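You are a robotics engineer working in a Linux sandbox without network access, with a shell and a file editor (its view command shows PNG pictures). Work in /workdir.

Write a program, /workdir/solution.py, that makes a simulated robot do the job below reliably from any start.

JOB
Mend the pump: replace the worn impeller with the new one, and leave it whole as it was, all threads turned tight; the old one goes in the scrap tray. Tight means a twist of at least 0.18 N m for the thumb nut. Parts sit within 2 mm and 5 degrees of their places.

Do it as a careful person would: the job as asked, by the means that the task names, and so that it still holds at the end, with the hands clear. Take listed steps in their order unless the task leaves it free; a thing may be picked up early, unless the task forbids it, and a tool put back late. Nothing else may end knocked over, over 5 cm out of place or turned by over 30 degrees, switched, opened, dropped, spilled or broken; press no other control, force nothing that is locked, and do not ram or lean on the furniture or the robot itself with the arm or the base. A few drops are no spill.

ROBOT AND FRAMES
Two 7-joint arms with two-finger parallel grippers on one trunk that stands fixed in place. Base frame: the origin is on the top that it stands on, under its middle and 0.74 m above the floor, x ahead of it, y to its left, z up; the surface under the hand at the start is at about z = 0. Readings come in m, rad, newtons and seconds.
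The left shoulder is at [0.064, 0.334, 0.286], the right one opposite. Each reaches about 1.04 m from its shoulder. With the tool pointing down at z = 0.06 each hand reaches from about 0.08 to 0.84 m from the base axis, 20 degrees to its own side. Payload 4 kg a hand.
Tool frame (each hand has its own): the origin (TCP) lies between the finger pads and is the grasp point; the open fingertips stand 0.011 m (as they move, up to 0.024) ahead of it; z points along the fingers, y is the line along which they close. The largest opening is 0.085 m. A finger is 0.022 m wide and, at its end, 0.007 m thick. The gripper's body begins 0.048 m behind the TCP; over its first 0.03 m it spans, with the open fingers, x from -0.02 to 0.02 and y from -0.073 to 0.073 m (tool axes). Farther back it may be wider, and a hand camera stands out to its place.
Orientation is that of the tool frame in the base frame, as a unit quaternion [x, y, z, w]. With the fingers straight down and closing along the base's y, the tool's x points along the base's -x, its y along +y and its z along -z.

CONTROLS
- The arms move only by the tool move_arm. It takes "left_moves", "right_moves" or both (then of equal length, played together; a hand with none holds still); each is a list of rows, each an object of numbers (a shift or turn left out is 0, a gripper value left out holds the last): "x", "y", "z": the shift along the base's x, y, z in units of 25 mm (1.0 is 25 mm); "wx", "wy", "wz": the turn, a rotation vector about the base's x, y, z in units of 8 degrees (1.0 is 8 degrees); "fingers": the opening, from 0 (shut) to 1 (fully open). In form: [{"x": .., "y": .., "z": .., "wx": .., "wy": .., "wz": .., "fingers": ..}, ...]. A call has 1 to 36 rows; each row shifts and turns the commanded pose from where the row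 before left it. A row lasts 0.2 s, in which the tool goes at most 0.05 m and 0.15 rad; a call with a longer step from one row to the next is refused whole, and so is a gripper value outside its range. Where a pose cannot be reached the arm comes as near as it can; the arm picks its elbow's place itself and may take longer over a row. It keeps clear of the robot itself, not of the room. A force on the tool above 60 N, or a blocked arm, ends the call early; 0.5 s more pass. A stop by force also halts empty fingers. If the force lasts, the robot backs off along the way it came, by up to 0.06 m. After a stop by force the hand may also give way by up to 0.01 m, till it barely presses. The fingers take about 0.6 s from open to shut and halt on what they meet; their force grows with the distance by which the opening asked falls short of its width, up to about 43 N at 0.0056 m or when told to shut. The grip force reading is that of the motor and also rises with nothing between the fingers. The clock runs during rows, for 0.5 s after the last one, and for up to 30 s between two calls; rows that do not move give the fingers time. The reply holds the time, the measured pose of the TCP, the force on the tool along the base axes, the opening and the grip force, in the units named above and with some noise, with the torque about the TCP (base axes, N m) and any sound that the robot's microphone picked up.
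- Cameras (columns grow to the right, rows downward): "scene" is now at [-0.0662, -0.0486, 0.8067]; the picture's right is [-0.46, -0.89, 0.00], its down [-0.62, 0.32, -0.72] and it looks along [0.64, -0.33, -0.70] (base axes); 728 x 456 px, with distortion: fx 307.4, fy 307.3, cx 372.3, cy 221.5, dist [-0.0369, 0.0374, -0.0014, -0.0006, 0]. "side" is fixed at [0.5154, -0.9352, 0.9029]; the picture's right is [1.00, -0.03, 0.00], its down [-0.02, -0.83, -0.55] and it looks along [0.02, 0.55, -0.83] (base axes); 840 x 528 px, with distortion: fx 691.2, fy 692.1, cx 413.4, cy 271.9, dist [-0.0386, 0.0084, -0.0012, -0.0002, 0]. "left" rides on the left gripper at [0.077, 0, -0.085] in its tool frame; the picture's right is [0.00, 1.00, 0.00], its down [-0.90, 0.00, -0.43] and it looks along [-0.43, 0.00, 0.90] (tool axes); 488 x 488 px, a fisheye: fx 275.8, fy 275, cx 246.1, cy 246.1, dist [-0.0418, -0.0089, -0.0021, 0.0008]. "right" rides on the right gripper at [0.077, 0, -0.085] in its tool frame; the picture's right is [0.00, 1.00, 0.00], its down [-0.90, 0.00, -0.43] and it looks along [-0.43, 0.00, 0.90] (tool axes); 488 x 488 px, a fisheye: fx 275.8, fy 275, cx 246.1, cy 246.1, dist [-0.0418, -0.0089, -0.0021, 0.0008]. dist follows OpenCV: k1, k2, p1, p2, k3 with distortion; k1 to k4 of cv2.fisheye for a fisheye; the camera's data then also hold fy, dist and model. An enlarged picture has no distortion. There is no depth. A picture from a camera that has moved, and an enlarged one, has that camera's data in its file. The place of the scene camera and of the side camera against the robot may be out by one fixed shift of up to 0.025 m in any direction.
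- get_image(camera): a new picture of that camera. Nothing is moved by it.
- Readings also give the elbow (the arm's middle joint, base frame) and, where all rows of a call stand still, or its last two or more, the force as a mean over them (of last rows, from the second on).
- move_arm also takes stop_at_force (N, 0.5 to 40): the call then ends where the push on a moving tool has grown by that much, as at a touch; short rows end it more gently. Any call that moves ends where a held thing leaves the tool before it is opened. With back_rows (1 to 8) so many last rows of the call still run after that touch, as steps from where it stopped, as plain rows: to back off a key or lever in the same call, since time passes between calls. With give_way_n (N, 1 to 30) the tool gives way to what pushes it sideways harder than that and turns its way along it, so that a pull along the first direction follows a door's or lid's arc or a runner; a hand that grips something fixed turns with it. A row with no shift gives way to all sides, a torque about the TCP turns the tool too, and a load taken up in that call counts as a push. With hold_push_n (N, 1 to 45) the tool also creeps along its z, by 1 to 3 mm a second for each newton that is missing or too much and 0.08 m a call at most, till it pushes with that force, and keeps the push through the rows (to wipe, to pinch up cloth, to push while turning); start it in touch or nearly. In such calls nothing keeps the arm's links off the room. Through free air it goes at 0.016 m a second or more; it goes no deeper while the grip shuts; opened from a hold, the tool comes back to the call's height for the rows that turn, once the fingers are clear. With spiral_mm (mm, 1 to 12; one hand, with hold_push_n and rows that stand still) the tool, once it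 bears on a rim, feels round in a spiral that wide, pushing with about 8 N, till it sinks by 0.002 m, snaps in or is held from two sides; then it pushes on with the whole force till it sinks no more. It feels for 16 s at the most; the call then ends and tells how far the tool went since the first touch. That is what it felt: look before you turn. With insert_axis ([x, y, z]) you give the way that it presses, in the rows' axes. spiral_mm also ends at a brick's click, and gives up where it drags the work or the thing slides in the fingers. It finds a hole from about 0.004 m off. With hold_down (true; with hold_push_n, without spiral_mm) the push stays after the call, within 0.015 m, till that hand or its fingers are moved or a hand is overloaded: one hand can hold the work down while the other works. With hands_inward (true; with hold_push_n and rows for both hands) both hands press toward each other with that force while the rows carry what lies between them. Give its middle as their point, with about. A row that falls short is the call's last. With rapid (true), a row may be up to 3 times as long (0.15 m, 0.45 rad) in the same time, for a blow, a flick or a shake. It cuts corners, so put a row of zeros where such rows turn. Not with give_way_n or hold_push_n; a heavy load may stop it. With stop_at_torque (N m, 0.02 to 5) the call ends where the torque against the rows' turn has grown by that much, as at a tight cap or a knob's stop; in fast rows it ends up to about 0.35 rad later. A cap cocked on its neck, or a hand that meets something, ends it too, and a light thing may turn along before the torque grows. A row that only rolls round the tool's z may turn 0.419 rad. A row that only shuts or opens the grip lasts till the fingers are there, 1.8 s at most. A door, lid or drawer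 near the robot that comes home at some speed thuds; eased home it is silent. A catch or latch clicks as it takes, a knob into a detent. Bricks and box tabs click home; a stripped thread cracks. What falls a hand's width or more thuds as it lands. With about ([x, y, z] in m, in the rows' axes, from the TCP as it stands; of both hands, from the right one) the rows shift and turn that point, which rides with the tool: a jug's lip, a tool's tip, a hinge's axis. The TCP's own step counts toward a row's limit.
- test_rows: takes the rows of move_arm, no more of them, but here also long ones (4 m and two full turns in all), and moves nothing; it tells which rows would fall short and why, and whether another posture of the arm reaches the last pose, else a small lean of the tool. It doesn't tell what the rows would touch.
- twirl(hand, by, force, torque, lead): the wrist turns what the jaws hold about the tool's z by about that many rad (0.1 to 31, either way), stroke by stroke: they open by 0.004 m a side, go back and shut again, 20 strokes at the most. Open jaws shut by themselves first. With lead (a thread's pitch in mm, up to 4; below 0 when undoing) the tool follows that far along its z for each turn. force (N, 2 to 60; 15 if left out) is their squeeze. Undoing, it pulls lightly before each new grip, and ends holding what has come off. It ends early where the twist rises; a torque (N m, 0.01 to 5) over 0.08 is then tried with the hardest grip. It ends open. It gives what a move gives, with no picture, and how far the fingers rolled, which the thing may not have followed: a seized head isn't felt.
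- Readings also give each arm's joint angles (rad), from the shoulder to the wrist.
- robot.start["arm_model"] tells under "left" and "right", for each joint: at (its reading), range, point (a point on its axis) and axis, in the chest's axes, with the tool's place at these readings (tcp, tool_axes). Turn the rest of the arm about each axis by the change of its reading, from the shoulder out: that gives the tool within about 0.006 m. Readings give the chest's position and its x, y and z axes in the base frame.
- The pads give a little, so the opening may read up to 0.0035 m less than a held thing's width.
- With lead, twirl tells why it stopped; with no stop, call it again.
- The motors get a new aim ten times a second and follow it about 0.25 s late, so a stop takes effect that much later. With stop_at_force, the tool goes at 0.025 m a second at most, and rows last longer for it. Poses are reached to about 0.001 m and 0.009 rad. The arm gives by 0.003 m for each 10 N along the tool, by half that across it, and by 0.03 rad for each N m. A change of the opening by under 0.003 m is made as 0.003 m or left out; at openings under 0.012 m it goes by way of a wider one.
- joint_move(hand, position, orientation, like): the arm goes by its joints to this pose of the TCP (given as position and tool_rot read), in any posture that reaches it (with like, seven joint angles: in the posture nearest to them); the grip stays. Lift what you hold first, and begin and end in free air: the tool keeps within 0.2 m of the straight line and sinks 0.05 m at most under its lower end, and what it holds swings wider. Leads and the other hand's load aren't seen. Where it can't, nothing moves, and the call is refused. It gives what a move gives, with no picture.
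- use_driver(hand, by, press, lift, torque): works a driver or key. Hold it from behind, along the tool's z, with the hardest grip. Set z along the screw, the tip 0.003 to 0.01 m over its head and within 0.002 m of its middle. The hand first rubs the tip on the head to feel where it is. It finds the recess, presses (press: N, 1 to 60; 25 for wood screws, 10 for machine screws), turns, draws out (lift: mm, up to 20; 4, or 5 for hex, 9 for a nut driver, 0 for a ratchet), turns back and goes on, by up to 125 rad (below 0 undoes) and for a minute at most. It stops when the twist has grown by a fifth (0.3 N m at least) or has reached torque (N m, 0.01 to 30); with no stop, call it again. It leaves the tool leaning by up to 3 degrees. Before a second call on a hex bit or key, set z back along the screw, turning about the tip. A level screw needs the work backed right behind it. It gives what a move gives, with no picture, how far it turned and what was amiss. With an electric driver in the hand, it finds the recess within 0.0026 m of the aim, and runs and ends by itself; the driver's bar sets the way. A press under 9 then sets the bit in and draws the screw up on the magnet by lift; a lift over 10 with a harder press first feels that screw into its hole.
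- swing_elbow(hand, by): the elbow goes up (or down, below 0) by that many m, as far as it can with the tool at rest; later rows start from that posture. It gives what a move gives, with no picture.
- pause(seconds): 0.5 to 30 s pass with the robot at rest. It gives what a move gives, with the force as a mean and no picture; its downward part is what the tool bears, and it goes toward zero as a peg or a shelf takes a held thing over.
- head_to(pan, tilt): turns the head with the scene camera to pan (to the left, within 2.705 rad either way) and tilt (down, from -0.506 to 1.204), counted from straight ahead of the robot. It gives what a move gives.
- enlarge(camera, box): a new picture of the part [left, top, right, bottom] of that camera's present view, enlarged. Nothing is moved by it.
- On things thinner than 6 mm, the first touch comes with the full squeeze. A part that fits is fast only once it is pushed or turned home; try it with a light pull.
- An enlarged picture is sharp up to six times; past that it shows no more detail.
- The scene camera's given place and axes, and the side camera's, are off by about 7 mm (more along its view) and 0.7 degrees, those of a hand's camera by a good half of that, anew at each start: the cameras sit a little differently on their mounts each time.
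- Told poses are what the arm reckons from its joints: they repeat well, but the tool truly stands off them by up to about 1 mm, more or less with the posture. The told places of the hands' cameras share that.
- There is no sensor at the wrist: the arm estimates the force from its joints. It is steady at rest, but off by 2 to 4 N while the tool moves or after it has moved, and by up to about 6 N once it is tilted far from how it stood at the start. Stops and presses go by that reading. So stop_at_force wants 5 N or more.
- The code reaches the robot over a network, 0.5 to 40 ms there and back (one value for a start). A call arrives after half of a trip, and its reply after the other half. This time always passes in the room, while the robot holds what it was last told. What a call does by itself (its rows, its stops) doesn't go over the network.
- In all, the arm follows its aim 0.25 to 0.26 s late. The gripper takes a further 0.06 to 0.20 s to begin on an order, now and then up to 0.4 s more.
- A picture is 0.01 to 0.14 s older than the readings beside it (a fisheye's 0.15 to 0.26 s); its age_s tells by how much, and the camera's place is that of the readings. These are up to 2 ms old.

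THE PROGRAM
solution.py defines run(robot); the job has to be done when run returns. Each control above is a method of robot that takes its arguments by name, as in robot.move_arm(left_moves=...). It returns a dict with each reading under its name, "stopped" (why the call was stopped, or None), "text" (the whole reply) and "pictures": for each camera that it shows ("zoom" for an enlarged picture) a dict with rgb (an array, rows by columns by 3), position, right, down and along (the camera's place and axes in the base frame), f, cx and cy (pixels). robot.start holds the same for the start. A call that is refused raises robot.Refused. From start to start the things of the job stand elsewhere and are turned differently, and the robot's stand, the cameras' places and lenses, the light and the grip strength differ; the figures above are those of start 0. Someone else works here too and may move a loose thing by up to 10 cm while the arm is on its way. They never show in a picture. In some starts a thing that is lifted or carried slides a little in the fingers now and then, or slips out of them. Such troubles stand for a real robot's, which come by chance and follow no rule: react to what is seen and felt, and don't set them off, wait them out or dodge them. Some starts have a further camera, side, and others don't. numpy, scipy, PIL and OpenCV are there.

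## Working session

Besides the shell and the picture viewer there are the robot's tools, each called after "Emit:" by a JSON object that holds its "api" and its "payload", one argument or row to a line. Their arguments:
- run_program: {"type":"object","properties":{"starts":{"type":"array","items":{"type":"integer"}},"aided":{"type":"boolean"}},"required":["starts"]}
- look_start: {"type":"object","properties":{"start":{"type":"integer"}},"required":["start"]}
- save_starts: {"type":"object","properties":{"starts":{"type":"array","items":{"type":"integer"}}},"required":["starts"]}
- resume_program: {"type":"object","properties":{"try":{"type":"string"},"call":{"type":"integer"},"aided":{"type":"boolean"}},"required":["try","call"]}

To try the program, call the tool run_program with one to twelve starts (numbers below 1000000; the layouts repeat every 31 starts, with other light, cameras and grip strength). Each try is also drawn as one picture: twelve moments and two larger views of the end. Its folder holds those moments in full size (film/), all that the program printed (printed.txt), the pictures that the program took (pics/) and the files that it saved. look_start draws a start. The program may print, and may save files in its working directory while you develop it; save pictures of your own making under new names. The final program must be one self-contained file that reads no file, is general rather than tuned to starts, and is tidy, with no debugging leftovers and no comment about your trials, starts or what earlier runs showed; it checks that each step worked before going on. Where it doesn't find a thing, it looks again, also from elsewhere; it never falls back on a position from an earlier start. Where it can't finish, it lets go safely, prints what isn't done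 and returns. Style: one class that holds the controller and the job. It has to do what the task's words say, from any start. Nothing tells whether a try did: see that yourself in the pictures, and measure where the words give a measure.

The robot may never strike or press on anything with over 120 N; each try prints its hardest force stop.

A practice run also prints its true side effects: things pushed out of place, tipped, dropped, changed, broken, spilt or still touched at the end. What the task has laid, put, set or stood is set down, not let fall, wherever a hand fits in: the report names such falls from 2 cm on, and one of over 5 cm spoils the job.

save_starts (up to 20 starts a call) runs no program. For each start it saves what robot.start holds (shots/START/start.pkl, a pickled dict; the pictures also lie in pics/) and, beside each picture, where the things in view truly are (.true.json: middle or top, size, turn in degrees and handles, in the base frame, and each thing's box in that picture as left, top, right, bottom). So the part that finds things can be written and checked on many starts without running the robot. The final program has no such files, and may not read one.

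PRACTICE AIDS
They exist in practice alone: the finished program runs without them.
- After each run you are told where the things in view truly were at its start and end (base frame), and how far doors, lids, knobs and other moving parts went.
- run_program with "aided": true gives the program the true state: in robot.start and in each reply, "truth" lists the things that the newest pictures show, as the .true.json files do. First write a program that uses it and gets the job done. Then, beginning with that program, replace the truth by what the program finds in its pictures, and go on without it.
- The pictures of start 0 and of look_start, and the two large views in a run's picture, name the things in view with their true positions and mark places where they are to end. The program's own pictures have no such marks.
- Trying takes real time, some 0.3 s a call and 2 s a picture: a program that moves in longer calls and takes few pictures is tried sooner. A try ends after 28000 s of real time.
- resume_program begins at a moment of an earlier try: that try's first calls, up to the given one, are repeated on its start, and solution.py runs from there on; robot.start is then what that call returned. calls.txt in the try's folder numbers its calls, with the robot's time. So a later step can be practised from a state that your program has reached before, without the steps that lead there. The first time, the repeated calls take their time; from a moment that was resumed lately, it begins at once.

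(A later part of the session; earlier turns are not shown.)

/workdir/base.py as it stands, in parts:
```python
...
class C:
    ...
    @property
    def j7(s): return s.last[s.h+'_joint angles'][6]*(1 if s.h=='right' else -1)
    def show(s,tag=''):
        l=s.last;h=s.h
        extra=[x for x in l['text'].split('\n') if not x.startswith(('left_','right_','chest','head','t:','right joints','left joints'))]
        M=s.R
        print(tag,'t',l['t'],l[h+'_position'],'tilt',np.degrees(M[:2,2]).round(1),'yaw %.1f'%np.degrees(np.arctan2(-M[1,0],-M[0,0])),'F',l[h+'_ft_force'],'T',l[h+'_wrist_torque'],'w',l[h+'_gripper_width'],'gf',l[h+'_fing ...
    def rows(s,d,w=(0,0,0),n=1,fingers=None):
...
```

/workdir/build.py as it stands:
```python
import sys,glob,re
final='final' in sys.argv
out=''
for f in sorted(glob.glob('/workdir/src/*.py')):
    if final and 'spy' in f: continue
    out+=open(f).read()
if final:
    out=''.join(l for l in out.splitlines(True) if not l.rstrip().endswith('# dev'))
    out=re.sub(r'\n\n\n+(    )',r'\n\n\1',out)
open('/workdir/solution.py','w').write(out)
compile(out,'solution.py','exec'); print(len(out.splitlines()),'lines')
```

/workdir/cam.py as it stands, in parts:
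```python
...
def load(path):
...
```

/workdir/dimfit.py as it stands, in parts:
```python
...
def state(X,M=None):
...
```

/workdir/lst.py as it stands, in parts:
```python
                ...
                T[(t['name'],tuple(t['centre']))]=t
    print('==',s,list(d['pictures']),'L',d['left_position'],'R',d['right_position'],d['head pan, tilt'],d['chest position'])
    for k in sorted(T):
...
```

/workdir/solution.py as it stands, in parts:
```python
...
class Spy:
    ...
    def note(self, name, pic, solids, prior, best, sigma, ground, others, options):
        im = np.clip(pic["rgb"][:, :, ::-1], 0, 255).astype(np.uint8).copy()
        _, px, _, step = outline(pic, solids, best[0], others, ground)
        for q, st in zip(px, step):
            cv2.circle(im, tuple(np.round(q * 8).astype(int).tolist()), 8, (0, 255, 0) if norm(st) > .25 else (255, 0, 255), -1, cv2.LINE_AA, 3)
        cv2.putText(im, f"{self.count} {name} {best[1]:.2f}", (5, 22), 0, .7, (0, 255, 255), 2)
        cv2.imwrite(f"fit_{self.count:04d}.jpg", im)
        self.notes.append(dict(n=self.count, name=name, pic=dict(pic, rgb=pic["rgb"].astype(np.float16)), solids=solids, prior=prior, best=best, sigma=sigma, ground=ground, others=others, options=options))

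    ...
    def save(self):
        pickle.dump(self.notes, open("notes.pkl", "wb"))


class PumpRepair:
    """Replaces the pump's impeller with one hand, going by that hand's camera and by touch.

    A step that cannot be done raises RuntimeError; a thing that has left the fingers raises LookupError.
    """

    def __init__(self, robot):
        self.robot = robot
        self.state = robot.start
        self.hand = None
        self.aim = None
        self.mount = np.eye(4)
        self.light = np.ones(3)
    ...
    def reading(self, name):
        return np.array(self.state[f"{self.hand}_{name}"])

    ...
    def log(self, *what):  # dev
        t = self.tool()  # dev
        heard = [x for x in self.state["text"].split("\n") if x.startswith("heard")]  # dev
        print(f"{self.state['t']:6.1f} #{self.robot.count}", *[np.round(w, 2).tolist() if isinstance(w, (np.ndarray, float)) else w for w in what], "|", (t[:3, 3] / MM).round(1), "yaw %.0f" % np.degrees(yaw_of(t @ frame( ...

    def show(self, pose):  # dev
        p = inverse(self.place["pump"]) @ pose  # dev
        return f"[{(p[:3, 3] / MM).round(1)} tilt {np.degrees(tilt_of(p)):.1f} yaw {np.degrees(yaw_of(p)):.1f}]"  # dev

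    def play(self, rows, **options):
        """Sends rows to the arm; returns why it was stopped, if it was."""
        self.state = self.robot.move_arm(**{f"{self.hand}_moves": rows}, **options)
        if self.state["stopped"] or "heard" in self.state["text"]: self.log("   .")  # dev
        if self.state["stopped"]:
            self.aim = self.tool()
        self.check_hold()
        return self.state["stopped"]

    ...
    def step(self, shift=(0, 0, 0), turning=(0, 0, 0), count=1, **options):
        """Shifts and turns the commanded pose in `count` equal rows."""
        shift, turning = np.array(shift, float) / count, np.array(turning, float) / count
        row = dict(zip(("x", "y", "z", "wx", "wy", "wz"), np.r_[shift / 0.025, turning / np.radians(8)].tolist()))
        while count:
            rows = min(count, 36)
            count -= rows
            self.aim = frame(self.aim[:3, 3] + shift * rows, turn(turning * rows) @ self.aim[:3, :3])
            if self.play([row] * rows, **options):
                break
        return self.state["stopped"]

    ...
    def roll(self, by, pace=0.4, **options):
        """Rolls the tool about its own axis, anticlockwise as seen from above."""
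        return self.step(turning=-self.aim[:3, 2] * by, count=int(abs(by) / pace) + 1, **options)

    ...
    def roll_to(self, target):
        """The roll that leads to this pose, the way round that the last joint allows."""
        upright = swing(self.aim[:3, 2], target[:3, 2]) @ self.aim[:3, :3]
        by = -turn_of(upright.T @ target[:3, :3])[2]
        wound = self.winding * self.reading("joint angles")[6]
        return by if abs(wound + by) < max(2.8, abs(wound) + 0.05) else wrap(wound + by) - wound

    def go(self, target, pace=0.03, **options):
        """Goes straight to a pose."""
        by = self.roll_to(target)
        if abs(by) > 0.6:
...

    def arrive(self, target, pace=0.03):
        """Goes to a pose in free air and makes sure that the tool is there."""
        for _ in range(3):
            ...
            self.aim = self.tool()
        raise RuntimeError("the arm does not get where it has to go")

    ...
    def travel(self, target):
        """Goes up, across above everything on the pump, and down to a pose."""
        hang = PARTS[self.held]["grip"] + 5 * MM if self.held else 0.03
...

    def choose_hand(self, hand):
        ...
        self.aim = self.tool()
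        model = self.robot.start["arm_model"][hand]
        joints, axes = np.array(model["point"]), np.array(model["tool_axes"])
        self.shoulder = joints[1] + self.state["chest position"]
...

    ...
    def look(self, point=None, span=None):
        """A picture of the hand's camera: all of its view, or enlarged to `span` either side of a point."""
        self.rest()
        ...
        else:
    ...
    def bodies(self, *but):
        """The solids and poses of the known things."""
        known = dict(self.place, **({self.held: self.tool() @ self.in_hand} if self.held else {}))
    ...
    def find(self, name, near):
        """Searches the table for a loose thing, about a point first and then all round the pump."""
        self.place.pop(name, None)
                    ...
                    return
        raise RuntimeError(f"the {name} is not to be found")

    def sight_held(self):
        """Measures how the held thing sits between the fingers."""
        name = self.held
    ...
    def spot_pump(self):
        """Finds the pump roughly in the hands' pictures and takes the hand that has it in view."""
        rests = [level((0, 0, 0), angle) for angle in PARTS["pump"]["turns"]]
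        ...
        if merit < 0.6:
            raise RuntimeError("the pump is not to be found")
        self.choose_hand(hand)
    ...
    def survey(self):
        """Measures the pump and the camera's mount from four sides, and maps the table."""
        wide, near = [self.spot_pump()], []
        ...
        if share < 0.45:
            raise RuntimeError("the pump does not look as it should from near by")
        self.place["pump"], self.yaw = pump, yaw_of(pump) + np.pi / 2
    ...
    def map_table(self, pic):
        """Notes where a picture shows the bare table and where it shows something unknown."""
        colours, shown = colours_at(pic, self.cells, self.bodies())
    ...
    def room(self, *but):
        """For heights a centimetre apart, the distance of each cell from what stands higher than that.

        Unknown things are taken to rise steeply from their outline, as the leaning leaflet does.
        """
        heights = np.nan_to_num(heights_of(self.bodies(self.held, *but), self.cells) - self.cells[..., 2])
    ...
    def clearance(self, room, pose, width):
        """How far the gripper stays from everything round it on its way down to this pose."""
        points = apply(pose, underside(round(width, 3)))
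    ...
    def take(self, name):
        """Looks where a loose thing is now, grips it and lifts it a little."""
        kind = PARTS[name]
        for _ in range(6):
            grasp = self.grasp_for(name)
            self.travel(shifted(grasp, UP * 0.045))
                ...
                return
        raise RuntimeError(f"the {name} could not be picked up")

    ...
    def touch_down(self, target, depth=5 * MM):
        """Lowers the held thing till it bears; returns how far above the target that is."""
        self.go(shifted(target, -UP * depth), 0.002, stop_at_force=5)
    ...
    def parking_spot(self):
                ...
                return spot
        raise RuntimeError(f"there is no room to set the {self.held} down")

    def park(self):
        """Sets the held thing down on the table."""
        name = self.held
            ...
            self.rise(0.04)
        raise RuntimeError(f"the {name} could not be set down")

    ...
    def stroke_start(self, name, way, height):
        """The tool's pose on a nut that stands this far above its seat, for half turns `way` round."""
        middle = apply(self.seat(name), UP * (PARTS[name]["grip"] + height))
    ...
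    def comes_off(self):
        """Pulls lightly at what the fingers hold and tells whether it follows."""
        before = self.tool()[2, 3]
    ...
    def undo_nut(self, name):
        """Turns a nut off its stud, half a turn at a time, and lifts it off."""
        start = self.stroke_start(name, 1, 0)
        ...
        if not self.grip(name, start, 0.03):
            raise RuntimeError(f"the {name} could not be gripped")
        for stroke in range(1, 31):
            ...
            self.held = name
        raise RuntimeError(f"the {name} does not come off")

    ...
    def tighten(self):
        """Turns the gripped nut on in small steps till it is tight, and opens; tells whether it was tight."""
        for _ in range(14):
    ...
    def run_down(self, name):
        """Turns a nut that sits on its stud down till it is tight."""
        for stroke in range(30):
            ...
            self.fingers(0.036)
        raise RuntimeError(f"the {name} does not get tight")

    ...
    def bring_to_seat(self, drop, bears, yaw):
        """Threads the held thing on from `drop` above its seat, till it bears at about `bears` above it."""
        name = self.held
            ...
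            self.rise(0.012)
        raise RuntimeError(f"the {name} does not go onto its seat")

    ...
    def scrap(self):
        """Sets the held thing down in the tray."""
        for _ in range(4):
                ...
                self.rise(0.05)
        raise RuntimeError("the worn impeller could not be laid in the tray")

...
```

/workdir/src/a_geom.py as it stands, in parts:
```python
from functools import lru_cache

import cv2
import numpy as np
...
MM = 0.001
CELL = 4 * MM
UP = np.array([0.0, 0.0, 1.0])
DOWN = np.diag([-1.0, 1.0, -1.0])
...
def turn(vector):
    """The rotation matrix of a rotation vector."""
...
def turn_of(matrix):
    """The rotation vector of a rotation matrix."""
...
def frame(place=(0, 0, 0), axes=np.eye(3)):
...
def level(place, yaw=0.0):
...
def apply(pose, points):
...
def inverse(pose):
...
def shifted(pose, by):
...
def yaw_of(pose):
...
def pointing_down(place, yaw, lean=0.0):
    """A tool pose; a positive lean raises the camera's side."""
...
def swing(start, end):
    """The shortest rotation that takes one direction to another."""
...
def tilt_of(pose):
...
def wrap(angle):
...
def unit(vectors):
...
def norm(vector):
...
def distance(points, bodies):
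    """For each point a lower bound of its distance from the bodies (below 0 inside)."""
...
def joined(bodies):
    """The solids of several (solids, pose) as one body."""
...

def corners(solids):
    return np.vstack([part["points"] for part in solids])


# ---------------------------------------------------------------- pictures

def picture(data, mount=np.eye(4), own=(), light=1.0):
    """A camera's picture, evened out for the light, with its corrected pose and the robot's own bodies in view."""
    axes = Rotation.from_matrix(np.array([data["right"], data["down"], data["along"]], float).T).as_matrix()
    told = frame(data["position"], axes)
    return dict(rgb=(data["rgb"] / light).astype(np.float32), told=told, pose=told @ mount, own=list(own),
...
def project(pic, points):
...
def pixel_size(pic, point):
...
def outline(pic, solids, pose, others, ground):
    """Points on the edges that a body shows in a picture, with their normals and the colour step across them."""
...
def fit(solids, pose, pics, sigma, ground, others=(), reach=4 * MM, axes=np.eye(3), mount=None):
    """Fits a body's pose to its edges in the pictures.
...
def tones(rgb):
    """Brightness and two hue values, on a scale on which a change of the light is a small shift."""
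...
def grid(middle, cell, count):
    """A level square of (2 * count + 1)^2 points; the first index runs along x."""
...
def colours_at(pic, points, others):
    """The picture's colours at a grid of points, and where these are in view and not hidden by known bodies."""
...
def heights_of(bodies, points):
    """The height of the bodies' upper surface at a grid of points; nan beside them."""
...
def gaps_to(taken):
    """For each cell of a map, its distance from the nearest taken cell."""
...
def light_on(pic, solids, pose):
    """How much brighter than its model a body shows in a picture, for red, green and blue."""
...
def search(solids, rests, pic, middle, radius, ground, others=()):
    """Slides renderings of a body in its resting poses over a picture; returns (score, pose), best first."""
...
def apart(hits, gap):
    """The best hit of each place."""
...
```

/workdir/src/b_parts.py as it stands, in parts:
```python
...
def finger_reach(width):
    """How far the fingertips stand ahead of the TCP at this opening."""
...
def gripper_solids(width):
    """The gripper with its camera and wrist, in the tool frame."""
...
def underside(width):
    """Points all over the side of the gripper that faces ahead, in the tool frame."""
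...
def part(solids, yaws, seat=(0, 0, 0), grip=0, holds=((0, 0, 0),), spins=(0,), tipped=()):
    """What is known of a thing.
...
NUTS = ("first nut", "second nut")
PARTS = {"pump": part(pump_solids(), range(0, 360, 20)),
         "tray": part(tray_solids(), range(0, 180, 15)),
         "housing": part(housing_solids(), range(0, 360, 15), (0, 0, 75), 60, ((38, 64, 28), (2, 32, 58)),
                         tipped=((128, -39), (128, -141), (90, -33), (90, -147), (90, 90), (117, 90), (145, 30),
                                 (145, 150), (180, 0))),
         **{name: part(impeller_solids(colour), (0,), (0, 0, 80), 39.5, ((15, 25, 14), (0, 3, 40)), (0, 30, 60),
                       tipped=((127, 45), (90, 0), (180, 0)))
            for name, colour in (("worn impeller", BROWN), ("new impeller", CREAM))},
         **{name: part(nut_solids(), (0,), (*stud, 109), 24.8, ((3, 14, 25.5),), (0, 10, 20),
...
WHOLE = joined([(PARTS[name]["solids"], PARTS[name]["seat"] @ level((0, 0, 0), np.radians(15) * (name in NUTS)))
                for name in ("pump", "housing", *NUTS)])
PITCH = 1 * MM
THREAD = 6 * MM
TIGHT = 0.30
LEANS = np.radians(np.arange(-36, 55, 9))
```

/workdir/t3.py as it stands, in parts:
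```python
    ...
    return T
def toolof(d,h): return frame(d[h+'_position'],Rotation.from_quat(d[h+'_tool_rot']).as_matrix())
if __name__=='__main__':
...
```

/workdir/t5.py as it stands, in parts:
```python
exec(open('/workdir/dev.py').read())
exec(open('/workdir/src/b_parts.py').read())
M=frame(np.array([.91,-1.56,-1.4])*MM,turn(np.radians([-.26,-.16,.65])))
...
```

```bash
cd /workdir; cat > src/d_job.py <<'E'


class PumpRepair:
    """Replaces the pump's impeller with one hand, going by that hand's camera and by touch.

    A step that cannot be done raises RuntimeError; a thing that has left the fingers raises LookupError.
    """

    def __init__(self, robot):
        self.robot, self.state = robot, robot.start
        self.hand = self.aim = self.yaw = None
        self.shoulder = self.wrist = self.span = self.winding = None
        self.lens = self.camera = self.ground = None
        self.mount, self.light = np.eye(4), np.ones(3)
        self.cells = self.free = self.foreign = None
        self.place, self.strokes = {}, {}
        self.held = self.in_hand = self.hold_width = None

    # ------------------------------------------------------------ the arm

    def reading(self, name):
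        return np.array(self.state[f"{self.hand}_{name}"])

    def tool(self):
        return frame(self.reading("position"), Rotation.from_quat(self.reading("tool_rot")).as_matrix())

    def log(self, *what):  # dev
        t = self.tool()  # dev
        heard = [x for x in self.state["text"].split("\n") if x.startswith("heard")]  # dev
        print(f"{self.state['t']:6.1f} #{self.robot.count}", *[np.round(w, 2).tolist() if isinstance(w, (np.ndarray, float)) else w for w in what], "|", (t[:3, 3] / MM).round(1), "yaw %.0f" % np.degrees(yaw_of(t @ frame(axes=DOWN))), "F", self.reading("ft_force"), "Tz", self.reading("wrist_torque")[2], "w", (self.reading("gripper_width") / MM).round(1), "j7", self.reading("joint angles")[6], "el", self.reading("elbow").round(2), *heard, self.state["stopped"] or "")  # dev

    def show(self, pose):  # dev
        p = inverse(self.place["pump"]) @ pose  # dev
        return f"[{(p[:3, 3] / MM).round(1)} tilt {np.degrees(tilt_of(p)):.1f} yaw {np.degrees(yaw_of(p)):.1f}]"  # dev

    def play(self, rows, **options):
        """Sends rows to the arm; returns why it was stopped, if it was."""
        self.state = self.robot.move_arm(**{f"{self.hand}_moves": rows}, **options)
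        if self.state["stopped"] or "heard" in self.state["text"]: self.log("   .")  # dev
        if self.state["stopped"]:
            self.aim = self.tool()
        self.check_hold()
        return self.state["stopped"]

    def check_hold(self):
        gone = "left the tool" in (self.state["stopped"] or "")
        if self.held and (gone or self.reading("gripper_width") < 0.6 * self.hold_width):
            name, self.held = self.held, None
            self.place[name] = self.tool() @ self.in_hand
            self.log("SLIP", name, self.show(self.place[name]))  # dev
            raise LookupError(name)

    def step(self, shift=(0, 0, 0), turning=(0, 0, 0), count=1, **options):
        """Shifts and turns the commanded pose in `count` equal rows."""
        shift, turning = np.array(shift, float) / count, np.array(turning, float) / count
        row = dict(zip(("x", "y", "z", "wx", "wy", "wz"), np.r_[shift / 0.025, turning / np.radians(8)].tolist()))
        while count:
            rows = min(count, 36)
            count -= rows
            self.aim = frame(self.aim[:3, 3] + shift * rows, turn(turning * rows) @ self.aim[:3, :3])
            if self.play([row] * rows, **options):
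                break
        return self.state["stopped"]

    def rise(self, by, pace=0.02, **options):
        return self.step(UP * by, count=int(abs(by) / pace) + 1, **options)

    def roll(self, by, pace=0.4, **options):
        """Rolls the tool about its own axis, anticlockwise as seen from above."""
        return self.step(turning=-self.aim[:3, 2] * by, count=int(abs(by) / pace) + 1, **options)

    def fingers(self, width):
        self.play([{"fingers": float(np.clip(width / 0.085, 0, 1))}])

    def rest(self):
        self.state = self.robot.pause(seconds=0.5)
        self.check_hold()

    def roll_to(self, target):
        """The roll that leads to this pose, the way round that the last joint allows."""
        upright = swing(self.aim[:3, 2], target[:3, 2]) @ self.aim[:3, :3]
        by = -turn_of(upright.T @ target[:3, :3])[2]
        wound = self.winding * self.reading("joint angles")[6] * self.roll_sign
        return by if abs(wound + by) < max(2.8, abs(wound) + 0.05) else wrap(wound + by) - wound

    def go(self, target, pace=0.03, **options):
        """Goes straight to a pose."""
        by = self.roll_to(target)
        if abs(by) > 0.6:
            self.roll(by)
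        shift, turning = target[:3, 3] - self.aim[:3, 3], turn_of(target[:3, :3] @ self.aim[:3, :3].T)
        return self.step(shift, turning, int(max(norm(shift) / pace, norm(turning) / 0.13)) + 1, **options)

    def arrive(self, target):
        """Goes to a pose in free air and makes sure that the tool is there."""
        for _ in range(3):
            stopped = self.go(target, 0.02 if self.held else 0.035)
            miss = inverse(self.tool()) @ target
            if not stopped and norm(miss[:3, 3]) < 3 * MM and norm(turn_of(miss[:3, :3])) < 0.03:
                return
            self.log("SHORT", miss[:3, 3] / MM, turn_of(miss[:3, :3]))  # dev
            self.rest()
            self.aim = self.tool()
        raise RuntimeError("the arm does not get where it has to go")

    def in_reach(self, pose):
        return 0.35 * self.span < norm(apply(pose, self.wrist) - self.shoulder) < 0.955 * self.span

    def leaning(self, pose, about=None):
        """The pose, leant about a point (or its own place) by as little as brings it well within reach."""
        about = pose[:3, 3] if about is None else about
        axis = unit(np.cross(about - self.shoulder, UP))
        poses = [frame(about, turn(axis * angle)) @ shifted(pose, -about)
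                 for angle in np.radians(sorted(range(-30, 46, 3), key=abs))]
        return next(filter(self.in_reach, poses), pose)

    def travel(self, target):
        """Goes up, across above everything on the pump, and down to a pose."""
        points = underside(0.0)
        if self.held:
            points = np.vstack([points, apply(self.in_hand, corners(PARTS[self.held]["solids"]))])
        hang = max(-(points @ pose[2, :3]).min() for pose in (self.aim, target))
        tops = [apply(pose, corners(solids))[:, 2].max() for solids, pose in self.bodies(self.held)]
        height = max(max(tops) + hang + 0.018, self.place["pump"][2, 3] + 0.175)
        if norm((target - self.aim)[:2, 3]) > 0.012 or norm(turn_of(target[:3, :3] @ self.aim[:3, :3].T)) > 0.3:
            for pose in (self.aim, target):
                self.arrive(self.leaning(shifted(pose, UP * max(0, height - pose[2, 3]))))
        self.arrive(target)

    def choose_hand(self, hand):
        self.hand = hand
        self.aim = self.tool()
        model = self.robot.start["arm_model"][hand]
        joints = np.array(model["point"])
        self.shoulder = joints[1] + self.state["chest position"]
        self.span = norm(joints[3] - joints[1]) + norm(joints[5] - joints[3])
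        self.wrist = -UP * norm(joints[5] - model["tcp"])
        self.roll_sign = 1
        self.winding = -np.sign(np.dot(model["tool_axes"][2], model["axis"][6]))
        self.lens = picture(self.robot.start["pictures"][hand])
        self.camera = inverse(self.aim) @ self.lens["told"]

    # ------------------------------------------------------------ looking

    def look(self, point=None, span=None):
        """A picture of the hand's camera: all of its view, or enlarged to `span` either side of a point."""
        self.rest()
        if point is None:
            data = self.robot.get_image(camera=self.hand)["pictures"][self.hand]
        else:
            lens = dict(self.lens, pose=self.tool() @ self.camera @ self.mount)
            size = len(lens["rgb"]) - 1
            half = int(np.clip(span / pixel_size(lens, point), size / 12, size / 3))
            u, v = np.clip(project(lens, point)[0], half, size - half).astype(int).tolist()
            box = [u - half, v - half, u + half, v + half]
            data = self.robot.enlarge(camera=self.hand, box=box)["pictures"]["zoom"]
        own = [(gripper_solids(self.reading("gripper_width")), self.tool())]
        return picture(data, self.mount, own, self.light)

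    def look_at(self, name, pose):
        return self.look(middle_of(name, pose), 1.25 * PARTS[name]["radius"] + 0.012)

    def bodies(self, *but):
        """The solids and poses of the known things."""
        known = dict(self.place, **({self.held: self.tool() @ self.in_hand} if self.held else {}))
        return [(PARTS[name]["solids"], pose) for name, pose in known.items() if name not in but]

    def match(self, name, pose, pic, sigma, **options):
        """Fits a thing to a picture; returns its pose and the share of its outline that was found."""
        fits = [fit(PARTS[name]["solids"], pose @ level((0, 0, 0), spin), [pic], sigma, self.ground,
                    self.bodies(name), **options) for spin in PARTS[name]["spins"]]
        return max(fits, key=lambda result: result[1])

    def match_lying(self, name, pose, pic):
        rock = 0.004 if tilt_of(pose) < 0.1 else 0.1
        return self.match(name, pose, pic, [8 * MM, 8 * MM, MM / 2, rock, rock, 0.15], reach=7 * MM)

    def hits(self, name, pic, near, radius, ways=("upright",)):
        """Where a picture may show a thing that lies on the table, best first."""
        rests = [shifted(rest, UP * self.place["pump"][2, 3]) for way in ways for rest in PARTS[name][way]]
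        return search(PARTS[name]["solids"], rests, pic, near, radius, self.ground, self.bodies(name))

    def sight(self, name, pose):
        """Measures a thing that should lie near this pose; tells whether it is there."""
        pic = self.look_at(name, pose)
        fits = [self.match_lying(name, pose, pic)]
        if fits[0][1] < 0.85 and pose[2, 3] < 0.07:
            guesses = self.hits(name, pic, middle_of(name, pose), 0, ("upright", "tipped"))
            fits += [self.match_lying(name, guess, pic) for score, guess in guesses[:5] if score > 0.2]
        pose, share = max(fits, key=lambda result: result[1])
        self.robot.note(name, pic, PARTS[name]["solids"], (pose, share), self.ground, self.bodies(name))  # dev
        self.log("sight", name, self.show(pose), share, np.array([f[1] for f in fits]))  # dev
        if share > 0.55:
            self.place[name] = pose
        return share > 0.55

    def find(self, name, near):
        """Searches the table for a loose thing, about a point first and then all round the pump."""
        self.place.pop(name, None)
        pump = self.place["pump"]
        spots = [near, near] + [apply(pump, [x, y, 0]) for x, y in ((0, -0.05), (-0.2, -0.05), (0.15, -0.05))] * 2
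        for index, spot in enumerate(spots):
            above = pointing_down(np.r_[spot[:2], pump[2, 3] + 0.27], self.yaw + self.winding * (index % 4) * 1.1)
            self.travel(self.leaning(above))
            self.fingers(0.085)
            pic = self.look()
            hits = self.hits(name, pic, spot, 0.22)
            if not hits or hits[0][0] < 0.55:
                hits = self.hits(name, pic, spot, 0.22, ("upright", "tipped"))
            for score, pose in apart(hits, 0.03)[:3]:
                self.log("find", name, score, self.show(pose))  # dev
                if score > 0.2 and self.sight(name, pose):
                    return
        raise RuntimeError(f"the {name} is not to be found")

    def sight_held(self):
        """Measures how the held thing sits between the fingers."""
        name = self.held
        pic = self.look_at(name, self.tool() @ self.in_hand)
        tool = self.tool()
        pose, share = self.match(name, tool @ self.in_hand, pic, [3 * MM, MM, 2 * MM, 0.01, 0.08, 0.08],
                                 axes=tool[:3, :3])
        self.robot.note(name, pic, PARTS[name]["solids"], (pose, share), self.ground, self.bodies(name))  # dev
        before = self.in_hand  # dev
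        if share > 0.4:
            self.in_hand = inverse(tool) @ pose
        self.log("held", name, before[:3, 3] / MM, "->", self.in_hand[:3, 3] / MM, np.degrees(self.in_hand[:2, 2]), share)  # dev

    def sight_seat(self, name):
        """Measures a part's seat from where the hand is now, which takes out the arm's own small errors there."""
        pump = self.place["pump"]
        names = [other for other in ("pump", "housing") if other in self.place and self.seated(other)]
        solids = joined([(PARTS[other]["solids"], PARTS[other]["seat"]) for other in names])
        pic = self.look(self.seat(name)[:3, 3], 0.075)
        pose, share = fit(solids, pump, [pic], [MM, MM, 1e-5, 1e-5, 1e-5, 0.005], self.ground, self.bodies(*names),
                          reach=2 * MM)
        self.robot.note("pump", pic, solids, (pose, share), self.ground, self.bodies(*names))  # dev
        self.log("seat", self.show(pose @ PARTS[name]["seat"]), share)  # dev
        return (pose if share > 0.4 else pump) @ PARTS[name]["seat"]

    def seat(self, name):
        return self.place["pump"] @ PARTS[name]["seat"]

    def seated(self, name):
        """Whether a part is at its seat, or a little above it on its stud or shaft."""
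        off = (self.place[name] - self.seat(name))[:3, 3]
        return norm(off[:2]) < 4 * MM and abs(off[2]) < 0.012

    # ------------------------------------------------------------ getting to know the work place

    def spot_pump(self):
        """Finds the pump roughly in the hands' pictures and takes the hand that has it in view."""
        found = []
        for hand in ("right", "left"):
            self.choose_hand(hand)
            pic = self.look()
            for score, pose in apart(search(WHOLE, PARTS["pump"]["upright"], pic, self.aim[:3, 3], 0.3, None), 0.1)[:2]:
                colours, shown = colours_at(pic, grid(pose[:3, 3], 0.005, 26), [(WHOLE, pose)])
                ground = np.median(colours[shown], 0)
                pose, share = fit(WHOLE, pose, [pic], [0.02, 0.02, 1e-5, 1e-5, 1e-5, 0.2], ground, reach=15 * MM)
                found.append((score + share, hand, pose, pic, ground))
        merit, hand, pose, pic, ground = max(found, key=lambda hit: hit[0])
        self.log("spot", np.array([f[0] for f in found]))  # dev
        if merit < 0.6:
            raise RuntimeError("the pump is not to be found")
        self.choose_hand(hand)
        self.light = light_on(pic, WHOLE, pose)
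        self.ground = ground / self.light
        self.place["pump"] = pose
        pic["rgb"] /= self.light
        return pic

    def survey(self):
        """Measures the pump and the camera's mount from four sides, and maps the table."""
        wide, near = [self.spot_pump()], []
        pump = self.place["pump"]
        self.yaw = yaw_of(pump) + np.pi / 2 * self.winding
        self.arrive(frame(np.r_[pump[:2, 3], self.aim[2, 3]], self.aim[:3, :3]))
        for angle, aside in ((-40, 0.05), (40, -0.06), (120, 0.06), (195, -0.05)):
            view = pointing_down(apply(pump, [0, 0, 0.23]), self.yaw + self.winding * np.radians(angle))
            self.arrive(view @ frame([-0.015, aside, 0]))
            near.append(self.look(apply(pump, [0, 0, 0.08]), 0.1))
            wide.append(self.look())
            self.log("view")  # dev
        pump, share = fit(WHOLE, pump, near, [0.02, 0.02, 1e-4, 1e-5, 1e-5, 0.1], self.ground, reach=10 * MM,
                          mount=self.mount)
        self.log("PUMP", pump[:3, 3] / MM, np.degrees(yaw_of(pump)), share, self.mount[:3, 3] / MM, np.degrees(turn_of(self.mount[:3, :3])))  # dev
        if share < 0.45:
            raise RuntimeError("the pump does not look as it should from near by")
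        self.place["pump"], self.yaw = pump, yaw_of(pump) + np.pi / 2 * self.winding
        self.place.update({name: self.seat(name) for name in ("housing", "worn impeller", *NUTS)})
        for pic in wide:
            pic["pose"] = pic["told"] @ self.mount
        for name in ("tray", "new impeller"):
            score, pose = max((hit for pic in wide for hit in self.hits(name, pic, pump[:3, 3], 0.3)),
                              key=lambda hit: hit[0])
            self.log("hit", name, score, self.show(pose))  # dev
            if score > 0.3:
                self.place[name] = pose
            else:
                self.find(name, pump[:3, 3])
        self.cells = grid(pump[:3, 3], CELL, 125)
        self.free, self.foreign = np.zeros((2, *self.cells.shape[:2]), bool)
        for pic in wide:
            self.map_table(pic)
        self.robot.map(self)  # dev

    def map_table(self, pic):
        """Notes where a picture shows the bare table and where it shows something unknown."""
        colours, shown = colours_at(pic, self.cells, self.bodies())
        shown = gaps_to(~shown) > 2.5 * CELL
        off = tones(colours) - tones(self.ground[None, None])
        bare = (np.linalg.norm(off[..., 1:], axis=2) < 0.13) & (np.abs(off[..., 0] + 0.1) < 0.4)
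        self.free |= shown & bare
        self.foreign = (self.foreign | shown) & ~self.free

    def room(self, *but):
        """For heights a centimetre apart, the distance of each cell from what stands higher than that.

        Unknown things are taken to rise steeply from their outline, as the leaning leaflet does.
        """
        heights = np.nan_to_num(heights_of(self.bodies(self.held, *but), self.cells) - self.cells[..., 2])
        heights = np.maximum(heights, np.minimum(2.2 * gaps_to(~self.foreign), 0.28))
        return np.array([np.minimum(gaps_to(heights > 0.01 * layer), 1) for layer in range(30)])

    def cell_of(self, points):
        index = np.round((points - self.cells[0, 0])[..., :2] / CELL).astype(int)
        return tuple(np.moveaxis(np.clip(index, 0, len(self.cells) - 1), -1, 0))

    def clearance(self, room, pose, width):
        """How far the gripper stays from everything round it on its way down to this pose."""
        points = apply(pose, underside(round(width + 0.014, 3)))
        layer = np.clip((points[:, 2] - self.cells[0, 0, 2] - 3 * MM) / 0.01, 0, len(room) - 1).astype(int)
        return room[(layer, *self.cell_of(points))].min()

    # ------------------------------------------------------------ picking up and setting down

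    def straight_grasp(self, name):
        """The tool's pose for taking an upright thing from above, turned to where the gripper has room; or None."""
        pose, kind, room = self.place[name], PARTS[name], self.room(name)
        own = yaw_of(pose) + np.pi / 2 * self.winding if name == "housing" else self.yaw
        grasps = [pointing_down(apply(pose, UP * kind["grip"]), own + self.winding * angle)
                  for angle in np.radians(sorted(range(-45, 315, 15), key=abs))]
        gaps = np.array([self.clearance(room, grasp, kind["width"]) for grasp in grasps])
        best = np.argmax(np.minimum(gaps, 0.02) - 2e-4 * np.arange(len(gaps)))
        self.log("grasp", name, best, gaps[best] / MM)  # dev
        usable = tilt_of(pose) < 0.2 and gaps[best] > 5 * MM and self.in_reach(grasps[best])
        return grasps[best] if usable else None

    def leaning_grasp(self, name):
        """The tool's pose and opening for taking a thing that lies tipped or cramped.

        Prefers the grasp from which the thing can be set down nearest to upright.
        """
        pose, kind, room = self.place[name], PARTS[name], self.room(name)
        axis, points = pose[:3, 2], apply(pose, skin(kind["solids"]))
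        yaws = np.arctan2(axis[1], axis[0]) + np.arange(0, 6.2, np.pi if abs(axis[2]) < 0.96 else np.pi / 6)
        options = []
        for (low, high, width), yaw, lean in product(kind["holds"], yaws, LEANS):
            line, axes = apply(pose, np.outer(np.linspace(low, high, 9), UP)), pointing_down((0, 0, 0), yaw, lean)[:3, :3]
            left = max(tilt_left(axis @ axes), 0.4)
            for aside, depth in product(np.arange(-6, 7, 3) * MM, np.arange(1, 14, 3) * MM):
                tip = line[4] + axes @ [aside, 0, depth]
                local = (line - tip) @ axes
                covered = ((np.abs(local[:, 0]) < 9.5 * MM) & (local[:, 2] < -1.5 * MM)).mean()
                if covered > 0.5 and tip[2] - 11 * MM * abs(np.sin(lean)) > points[:, 2].min() + 1.5 * MM:
                    merit = covered + 20 * min(depth, 7 * MM) - 10 * abs(aside) - 2 * left - 0.3 * abs(lean)
                    options.append((merit, frame(tip - axes[:, 2] * finger_reach(width), axes), width))
        for merit, grasp, width in sorted(options, key=lambda option: -option[0]):
            if self.in_reach(grasp) and self.clearance(room, grasp, width) > 4 * MM:
                if distance(points, [(gripper_solids(width + 3 * MM), shifted(grasp, UP * z))
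                                     for z in (0, 0.01, 0.02, 0.035)]).min() > 0:
                    self.log("leaning grasp", merit, width, np.degrees(np.arccos(-grasp[2, 2])))  # dev
                    return grasp, width
        raise RuntimeError(f"the {name} lies where the fingers cannot get at it")

    def take(self, name, upright=True):
        """Looks where a loose thing is now, grips it and lifts it a little.

        If it is wanted upright and lies tipped or cramped, it is first stood up in the open.
        """
        for _ in range(10):
            before, grasp = self.place[name], self.straight_grasp(name)
            above = pointing_down(middle_of(name, before) + UP * (PARTS[name]["height"] / 2 + 0.07), self.yaw)
            self.travel(self.leaning(shifted(above, UP * 0.08)) if grasp is None else shifted(grasp, UP * 0.045))
            self.fingers(PARTS[name]["width"] + 0.014)
            if not self.sight(name, before):
                self.find(name, before[:3, 3])
                continue
            shift = (self.place[name] - before)[:3, 3]
            if norm(shift) > 0.01:
                continue
            if grasp is not None and tilt_of(self.place[name]) < 0.2:
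                if self.grip(name, shifted(grasp, shift), PARTS[name]["width"]):
                    self.rise(0.02)
                    return
            elif self.grip(name, *self.leaning_grasp(name)):
                self.rise(0.02)
                if not upright:
                    return
                self.park()
        raise RuntimeError(f"the {name} could not be picked up")

    def grip(self, name, grasp, width):
        """Comes down on a thing and shuts on it; backs off if it is not between the fingers."""
        top = apply(self.place[name], corners(PARTS[name]["solids"]))[:, 2].max()
        above = top + 8 * MM - apply(grasp, underside(round(width, 3)))[:, 2].min()
        self.travel(shifted(grasp, UP * above))
        self.fingers(width + 0.012)
        self.go(grasp, 0.005, stop_at_force=8)
        if norm(self.tool()[:3, 3] - grasp[:3, 3]) < 2.5 * MM:
            self.fingers(0)
            self.log("grip", name)  # dev
            if abs(self.reading("gripper_width") - width) < 3.5 * MM:
                self.held, self.hold_width = name, width
                self.in_hand = inverse(self.tool()) @ self.place.pop(name)
                return True
            self.fingers(width + 0.012)
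        self.log("MISSED", name)  # dev
        self.rise(above)
        return False

    def let_go(self):
        name, self.held = self.held, None
        self.place[name] = self.tool() @ self.in_hand
        self.fingers(self.hold_width + 0.011)

    def holding_at(self, place, yaw):
        """The tool's pose, at about this yaw, that has the held thing stand on a place as upright as can be."""
        axis, tool = self.in_hand[:3, 2], pointing_down((0, 0, 0), yaw)
        if tilt_left(axis) > 0:
            tool = pointing_down((0, 0, 0), yaw, np.clip(np.arctan2(axis[0], -axis[2]), LEANS[0], LEANS[-1]))
        else:
            tool = frame(axes=swing(tool[:3, :3] @ axis, UP) @ tool[:3, :3])
        lowest = apply(tool @ self.in_hand, corners(PARTS[self.held]["solids"]))[:, 2].min()
        return shifted(tool, place - np.r_[middle_of(self.held, tool @ self.in_hand)[:2], lowest])

    def touch_down(self, target, depth=5 * MM):
        """Lowers the held thing till it bears; returns how far above the target that is."""
        self.go(shifted(target, -UP * depth), 0.002, stop_at_force=5)
        self.log("touch", (self.tool()[2, 3] - target[2, 3]) / MM)  # dev
        return self.tool()[2, 3] - target[2, 3]

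    def parking_spot(self):
        """A bare spot of the table near by and a yaw, with room for the held thing and the gripper."""
        room = self.room()
        spare = (np.minimum(room[0], gaps_to(~self.free)) - PARTS[self.held]["radius"])[::3, ::3].ravel()
        spots = self.cells[::3, ::3].reshape(-1, 3)
        merit = np.minimum(spare, 0.06) - 0.15 * np.linalg.norm((spots - self.aim[:3, 3])[:, :2], axis=1)
        for index, angle in product(np.argsort(-merit)[:300], np.radians([0, 45, 90, 135, 180])):
            spot, yaw = spots[index], self.yaw + self.winding * angle
            pose = self.holding_at(spot, yaw)
            if (spare[index] > 0.005 and self.in_reach(pose) and self.in_reach(shifted(pose, UP * 0.15))
                    and self.clearance(room, pose, self.hold_width) > 0.02):
                return spot, yaw
        raise RuntimeError(f"there is no room to set the {self.held} down")

    def park(self):
        """Sets the held thing down on the table."""
        name = self.held
        for _ in range(4):
            spot, yaw = self.parking_spot()
            self.travel(shifted(self.holding_at(spot, yaw), UP * 0.03))
            self.sight_held()
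            target = self.holding_at(spot, yaw)
            self.arrive(shifted(target, UP * 0.015))
            if self.touch_down(target, 0.01) < 0.01:
                self.let_go()
                self.rise(0.045)
                if not self.sight(name, settled(name, self.place[name], spot[2])):
                    self.find(name, spot)
                return
            self.free[self.cell_of(spot)] = False
            self.rise(0.03)
        raise RuntimeError(f"the {name} could not be set down")

    def recover(self, name):
        """Finds a thing that has slipped out of the fingers."""
        last = self.place[name]
        self.fingers(self.hold_width + 0.011)
        self.rise(0.03)
        self.robot.truth(name)  # dev
        self.find(name, last[:3, 3])

    # ------------------------------------------------------------ the nuts

    def stroke_start(self, seat, way, height):
        """The tool's pose on a nut that stands this far above its seat, for half turns `way` round."""
        middle = apply(seat, UP * (PARTS[NUTS[0]]["grip"] + max(height - 1.5 * MM, 0)))
        return pointing_down(middle, self.yaw + (self.winding - way) * np.pi / 2)

    def comes_off(self):
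        """Pulls lightly at what the fingers hold and tells whether it follows."""
        before = self.tool()[2, 3]
        self.rise(4 * MM)
        self.log("pull", (self.tool()[2, 3] - before) / MM)  # dev
        if self.tool()[2, 3] - before > 2 * MM:
            return True
        self.rise(-4 * MM)
        return False

    def undo_nut(self, name):
        """Turns a nut off its stud, half a turn at a time, and lifts it off."""
        self.travel(shifted(self.stroke_start(self.seat(name), 1, 0), UP * 0.04))
        seat = self.sight_seat(name)
        if not self.grip(name, self.stroke_start(seat, 1, 0), PARTS[name]["width"]):
            raise RuntimeError(f"the {name} could not be gripped")
        for stroke in range(1, 31):
            self.rise(PITCH / 2)
            self.roll(np.pi)
            height = min(stroke * PITCH / 2, THREAD)
            self.in_hand = inverse(self.aim) @ shifted(seat, UP * height)
            if stroke > 1.5 * THREAD / PITCH and self.comes_off():
                self.strokes[name] = stroke
                self.log("off after", stroke)  # dev
                self.rise(0.02, 0.005)
                return
            self.held = None
            self.fingers(0.036)
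            self.go(self.stroke_start(seat, 1, height))
            self.fingers(0)
            self.held = name
        raise RuntimeError(f"the {name} does not come off")

    def twist(self):
        self.rest()
        return self.reading("wrist_torque")[2]

    def tighten(self, slack):
        """Turns the gripped nut on in small steps till it is tight, and opens; tells whether it was tight."""
        for _ in range(14):
            loaded = self.twist()
            self.log("twist", loaded - slack)  # dev
            if loaded - slack > TIGHT:
                break
            self.roll(-np.radians(3))
        self.fingers(0.036)
        slack = self.twist()
        self.log("slack", loaded - slack)  # dev
        return loaded - slack > 0.85 * TIGHT

    def run_down(self, name, seat):
        """Turns a nut that sits on its stud down till it is tight."""
        for stroke in range(30):
            self.go(self.stroke_start(seat, -1, THREAD - stroke * PITCH / 2))
            slack = self.twist()
            self.fingers(0)
            self.rise(-PITCH)
            stopped = self.roll(-np.pi, 0.4 if stroke < self.strokes[name] - 4 else 0.1, stop_at_torque=0.14)
            self.log("stroke", stroke, slack)  # dev
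            if stopped and self.tighten(slack):
                self.place[name] = self.seat(name)
                return
            self.fingers(0.036)
        raise RuntimeError(f"the {name} does not get tight")

    # ------------------------------------------------------------ the steps of the job

    def bring_to_seat(self, drop, bears, yaw):
        """Threads the held thing on from `drop` above its seat, till it bears at about `bears` above it."""
        name = self.held
        for attempt in range(5):
            self.travel(shifted(self.holding_at(self.seat(name)[:3, 3], yaw(self.seat(name))), UP * (drop + 0.012)))
            seat = self.sight_seat(name)
            self.sight_held()
            target = self.holding_at(seat[:3, 3] + UP * bears, yaw(seat))
            self.arrive(shifted(target, UP * (drop - bears + 0.004)))
            if self.touch_down(target) < 3 * MM:
                return seat
            self.log("NOT ON")  # dev
            self.rise(0.012)
        raise RuntimeError(f"the {name} does not go onto its seat")

    def remove_nut(self, name):
        if self.seated(name):
            self.undo_nut(name)
            self.park()

    def grip_seated(self, name):
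        """Grips a part that sits on the pump."""
        grasp = pointing_down(apply(self.seat(name), UP * PARTS[name]["grip"]), self.yaw)
        self.travel(shifted(grasp, UP * 0.045))
        self.sight(name, self.place[name])
        grasp[:3, 3] = apply(self.place[name], UP * PARTS[name]["grip"])
        if not self.grip(name, grasp, PARTS[name]["width"]):
            raise RuntimeError(f"the {name} could not be gripped")

    def remove_housing(self, name):
        if self.seated(name):
            self.grip_seated(name)
            self.rise(0.06, 0.005)
            self.log("lifted")  # dev
            self.park()

    def remove_worn(self, name):
        if self.seated(name):
            self.grip_seated(name)
            start = self.tool()[2, 3]
            for _ in range(14):
                self.rise(2 * MM)
                self.log("pull")  # dev
                if self.tool()[2, 3] - start > 6 * MM:
                    break
            self.rise(0.02, 0.005)
        else:
            self.take(name, upright=False)
        self.scrap()

    def scrap(self):
        """Sets the held thing down in the tray."""
        name = self.held
        for _ in range(4):
            tray = self.place["tray"]
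            nearest = np.clip(apply(inverse(tray), self.shoulder), [-0.022, -0.008, 0.004], [0.022, 0.008, 0.004])
            spot, room = apply(tray, nearest), self.room("tray")
            poses = [self.leaning(self.holding_at(spot, self.yaw + self.winding * angle), spot)
                     for angle in np.radians([0, 30, -30, 60, 90, 120, 150, 180])]
            target = max(poses, key=lambda pose: min(self.clearance(room, pose, self.hold_width), 0.02))
            self.travel(self.leaning(shifted(target, UP * 0.07)))
            if not self.sight("tray", tray):
                self.find("tray", tray[:3, 3])
            elif norm(apply(self.place["tray"], nearest) - spot) < 6 * MM:
                self.sight_held()
                self.arrive(shifted(target, UP * 0.03))
                if self.touch_down(target, 0.01) < 0.014:
                    self.let_go()
                    self.rise(0.06)
                    self.sight(name, settled(name, self.place[name], spot[2]))
                    return
                self.rise(0.05)
        raise RuntimeError("the worn impeller could not be laid in the tray")

    def fit_impeller(self, name):
        self.take(name)
        self.bring_to_seat(0.014, MM, lambda seat: self.yaw)
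        base = self.reading("ft_force")[2]
        for _ in range(20):
            self.rise(-2 * MM)
            self.log("press")  # dev
            if "snap" in self.state["text"] or self.reading("ft_force")[2] - base > 48:
                break
        self.rise(self.tool()[2, 3] - self.aim[2, 3] - 2 * MM)
        self.log("eased")  # dev
        self.let_go()
        self.rise(0.045)
        self.sight(name, level(self.seat(name)[:3, 3], yaw_of(self.place[name])))

    def fit_housing(self, name):
        self.take(name)
        self.bring_to_seat(0.048, 0, lambda seat: yaw_of(seat) - yaw_of(frame(axes=DOWN) @ self.in_hand))
        self.rise(-5 * MM)
        self.log("pressed")  # dev
        self.rise(4 * MM)
        self.let_go()
        self.rise(0.045)
        pic = self.look_at(name, self.seat(name))
        pose, share = self.match(name, self.seat(name), pic, [MM, MM, 2 * MM, 0.03, 0.03, 0.02])
        self.robot.note(name, pic, PARTS[name]["solids"], (pose, share), self.ground, self.bodies(name))  # dev
        self.log("housing", self.show(pose), share)  # dev
        self.place[name] = self.seat(name)

    def fit_nut(self, name):
        self.take(name)
        seat = self.bring_to_seat(0.014, THREAD, lambda seat: self.yaw + (self.winding + 1) * np.pi / 2)
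        self.let_go()
        self.run_down(name, seat)
        self.rise(0.04)

    def persist(self, step, name):
        """Does a step, fetching the part again whenever it slips out of the fingers."""
        for _ in range(5):
            try:
                return step(name)
            except LookupError as slip:
                self.recover(slip.args[0])
        raise RuntimeError(f"the {name} keeps slipping out of the fingers")

    def work(self, first=0):
        steps = [(self.remove_nut, NUTS[0]), (self.remove_nut, NUTS[1]), (self.remove_housing, "housing"),
                 (self.remove_worn, "worn impeller"), (self.fit_impeller, "new impeller"),
                 (self.fit_housing, "housing"), (self.fit_nut, NUTS[0]), (self.fit_nut, NUTS[1])]
        if not self.place:
            self.survey()
        for index, (step, name) in list(enumerate(steps))[first:]:
            self.robot.keep(self, index)  # dev
            self.persist(step, name)
        self.rise(0.1)


def run(robot):
    robot = Spy(robot)  # dev
    job = PumpRepair(robot)
    try:
        job.work(robot.restore(job))
        print("DONE")  # dev
    except RuntimeError as trouble:
        print("Not done:", trouble)
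        print("".join(traceback.format_exc().splitlines(True)[-9:]))  # dev
    robot.save()  # dev
E
python3 - <<'E'
s=open('/workdir/src/d_job.py').read()
s=s.replace("self.winding * self.reading(\"joint angles\")[6] * self.roll_sign","self.winding * self.reading(\"joint angles\")[6]").replace("        self.roll_sign = 1\n","")
open('/workdir/src/d_job.py','w').write(s)
s=open('/workdir/src/b_parts.py').read()
s+='''

def middle_of(name, pose):
    return apply(pose, UP * PARTS[name]["height"] / 2)


def tilt_left(axis):
    """How far from upright a held thing with this axis (in the tool frame) stays at the best lean of the tool."""
    angle = np.arctan2(axis[0], -axis[2])
    return abs(angle - np.clip(angle, LEANS[0], LEANS[-1]))


def settled(name, pose, floor):
    """The pose in which a thing comes to rest that is let go like this, just above a floor."""
    if tilt_of(pose) < 0.8:
        return frame(np.r_[middle_of(name, pose)[:2], floor], swing(pose[:3, 2], UP) @ pose[:3, :3])
    return shifted(pose, UP * (floor - apply(pose, corners(PARTS[name]["solids"]))[:, 2].min()))
'''
open('/workdir/src/b_parts.py','w').write(s)
s=open('/workdir/src/a_geom.py').read()
s=s.replace("from functools import lru_cache\n","from functools import lru_cache\nfrom itertools import product\n")
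s=s.replace('''def corners(solids):
    return np.vstack([part["points"] for part in solids])
''','''def corners(solids):
    return np.vstack([part["points"] for part in solids])


def skin(solids):
    """Points along all edges of a body."""
    return np.vstack([np.linspace(*part["points"][part["ends"].T], 4).reshape(-1, 3) for part in solids])
''')
open('/workdir/src/a_geom.py','w').write(s)
E
cat > /workdir/src/c_spy.py <<'E'


import sys, traceback, pickle, json, os
np.set_printoptions(suppress=True, linewidth=250)


class Spy:
    def __init__(self, robot):
        self.r, self.count, self.notes, self.start, self.Refused = robot, 0, [], robot.start, robot.Refused

    def __getattr__(self, name):
        def call(**k):
            self.count += 1
            return getattr(self.r, name)(**k)
        return call

    def note(self, name, pic, solids, best, ground, others):
        im = (255 * np.clip(pic["rgb"][:, :, ::-1] / 255, 0, 1) ** .75).astype(np.uint8).copy()
        _, px, _, step = outline(pic, solids, best[0], others, ground)
        for q, st in zip(px, step):
            cv2.circle(im, tuple(np.round(q * 8).astype(int).tolist()), 8, (0, 255, 0) if norm(st) > .25 else (255, 0, 255), -1, cv2.LINE_AA, 3)
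        cv2.putText(im, f"{name} {best[1]:.2f}", (5, 478), 0, .7, (0, 255, 255), 2)
        cv2.imwrite(f"f{self.count:04d}.jpg", im)
        self.notes.append(dict(n=self.count, name=name, pic=dict(pic, rgb=pic["rgb"].astype(np.float16)), solids=solids, best=best, ground=ground, others=others))

    def map(self, job):
        im = np.zeros((*job.free.shape, 3), np.uint8)
        im[job.free] = (0, 160, 0); im[job.foreign] = (0, 0, 200)
        im[np.isfinite(heights_of(job.bodies(), job.cells))] = (255, 255, 255)
        cv2.imwrite("map.png", cv2.resize(im[::-1, ::-1], None, fx=2, fy=2, interpolation=0))

    def truth(self, name):
        pass

    def keep(self, job, index):
        job.rest()
        print("=== STEP", index, "call", self.count)
        pickle.dump((index, self.count, {k: v for k, v in job.__dict__.items() if k != "robot"}), open(f"state{index}.pkl", "wb"))

    def restore(self, job):
        if self.start.get("t", 1) == 0:
            return 0
        index, self.count, saved = pickle.load(open(open("/workdir/resume.txt").read().strip(), "rb"))
        job.__dict__.update(saved)
        return index

    def save(self):
        pickle.dump(self.notes, open("notes.pkl", "wb"))
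E
cd /workdir; python3 build.py; df -h /workdir | tail -1; du -sh runs
```

```text
1302 lines
/dev/vda        252G  1.8G   80G   3% /
149M	runs
```

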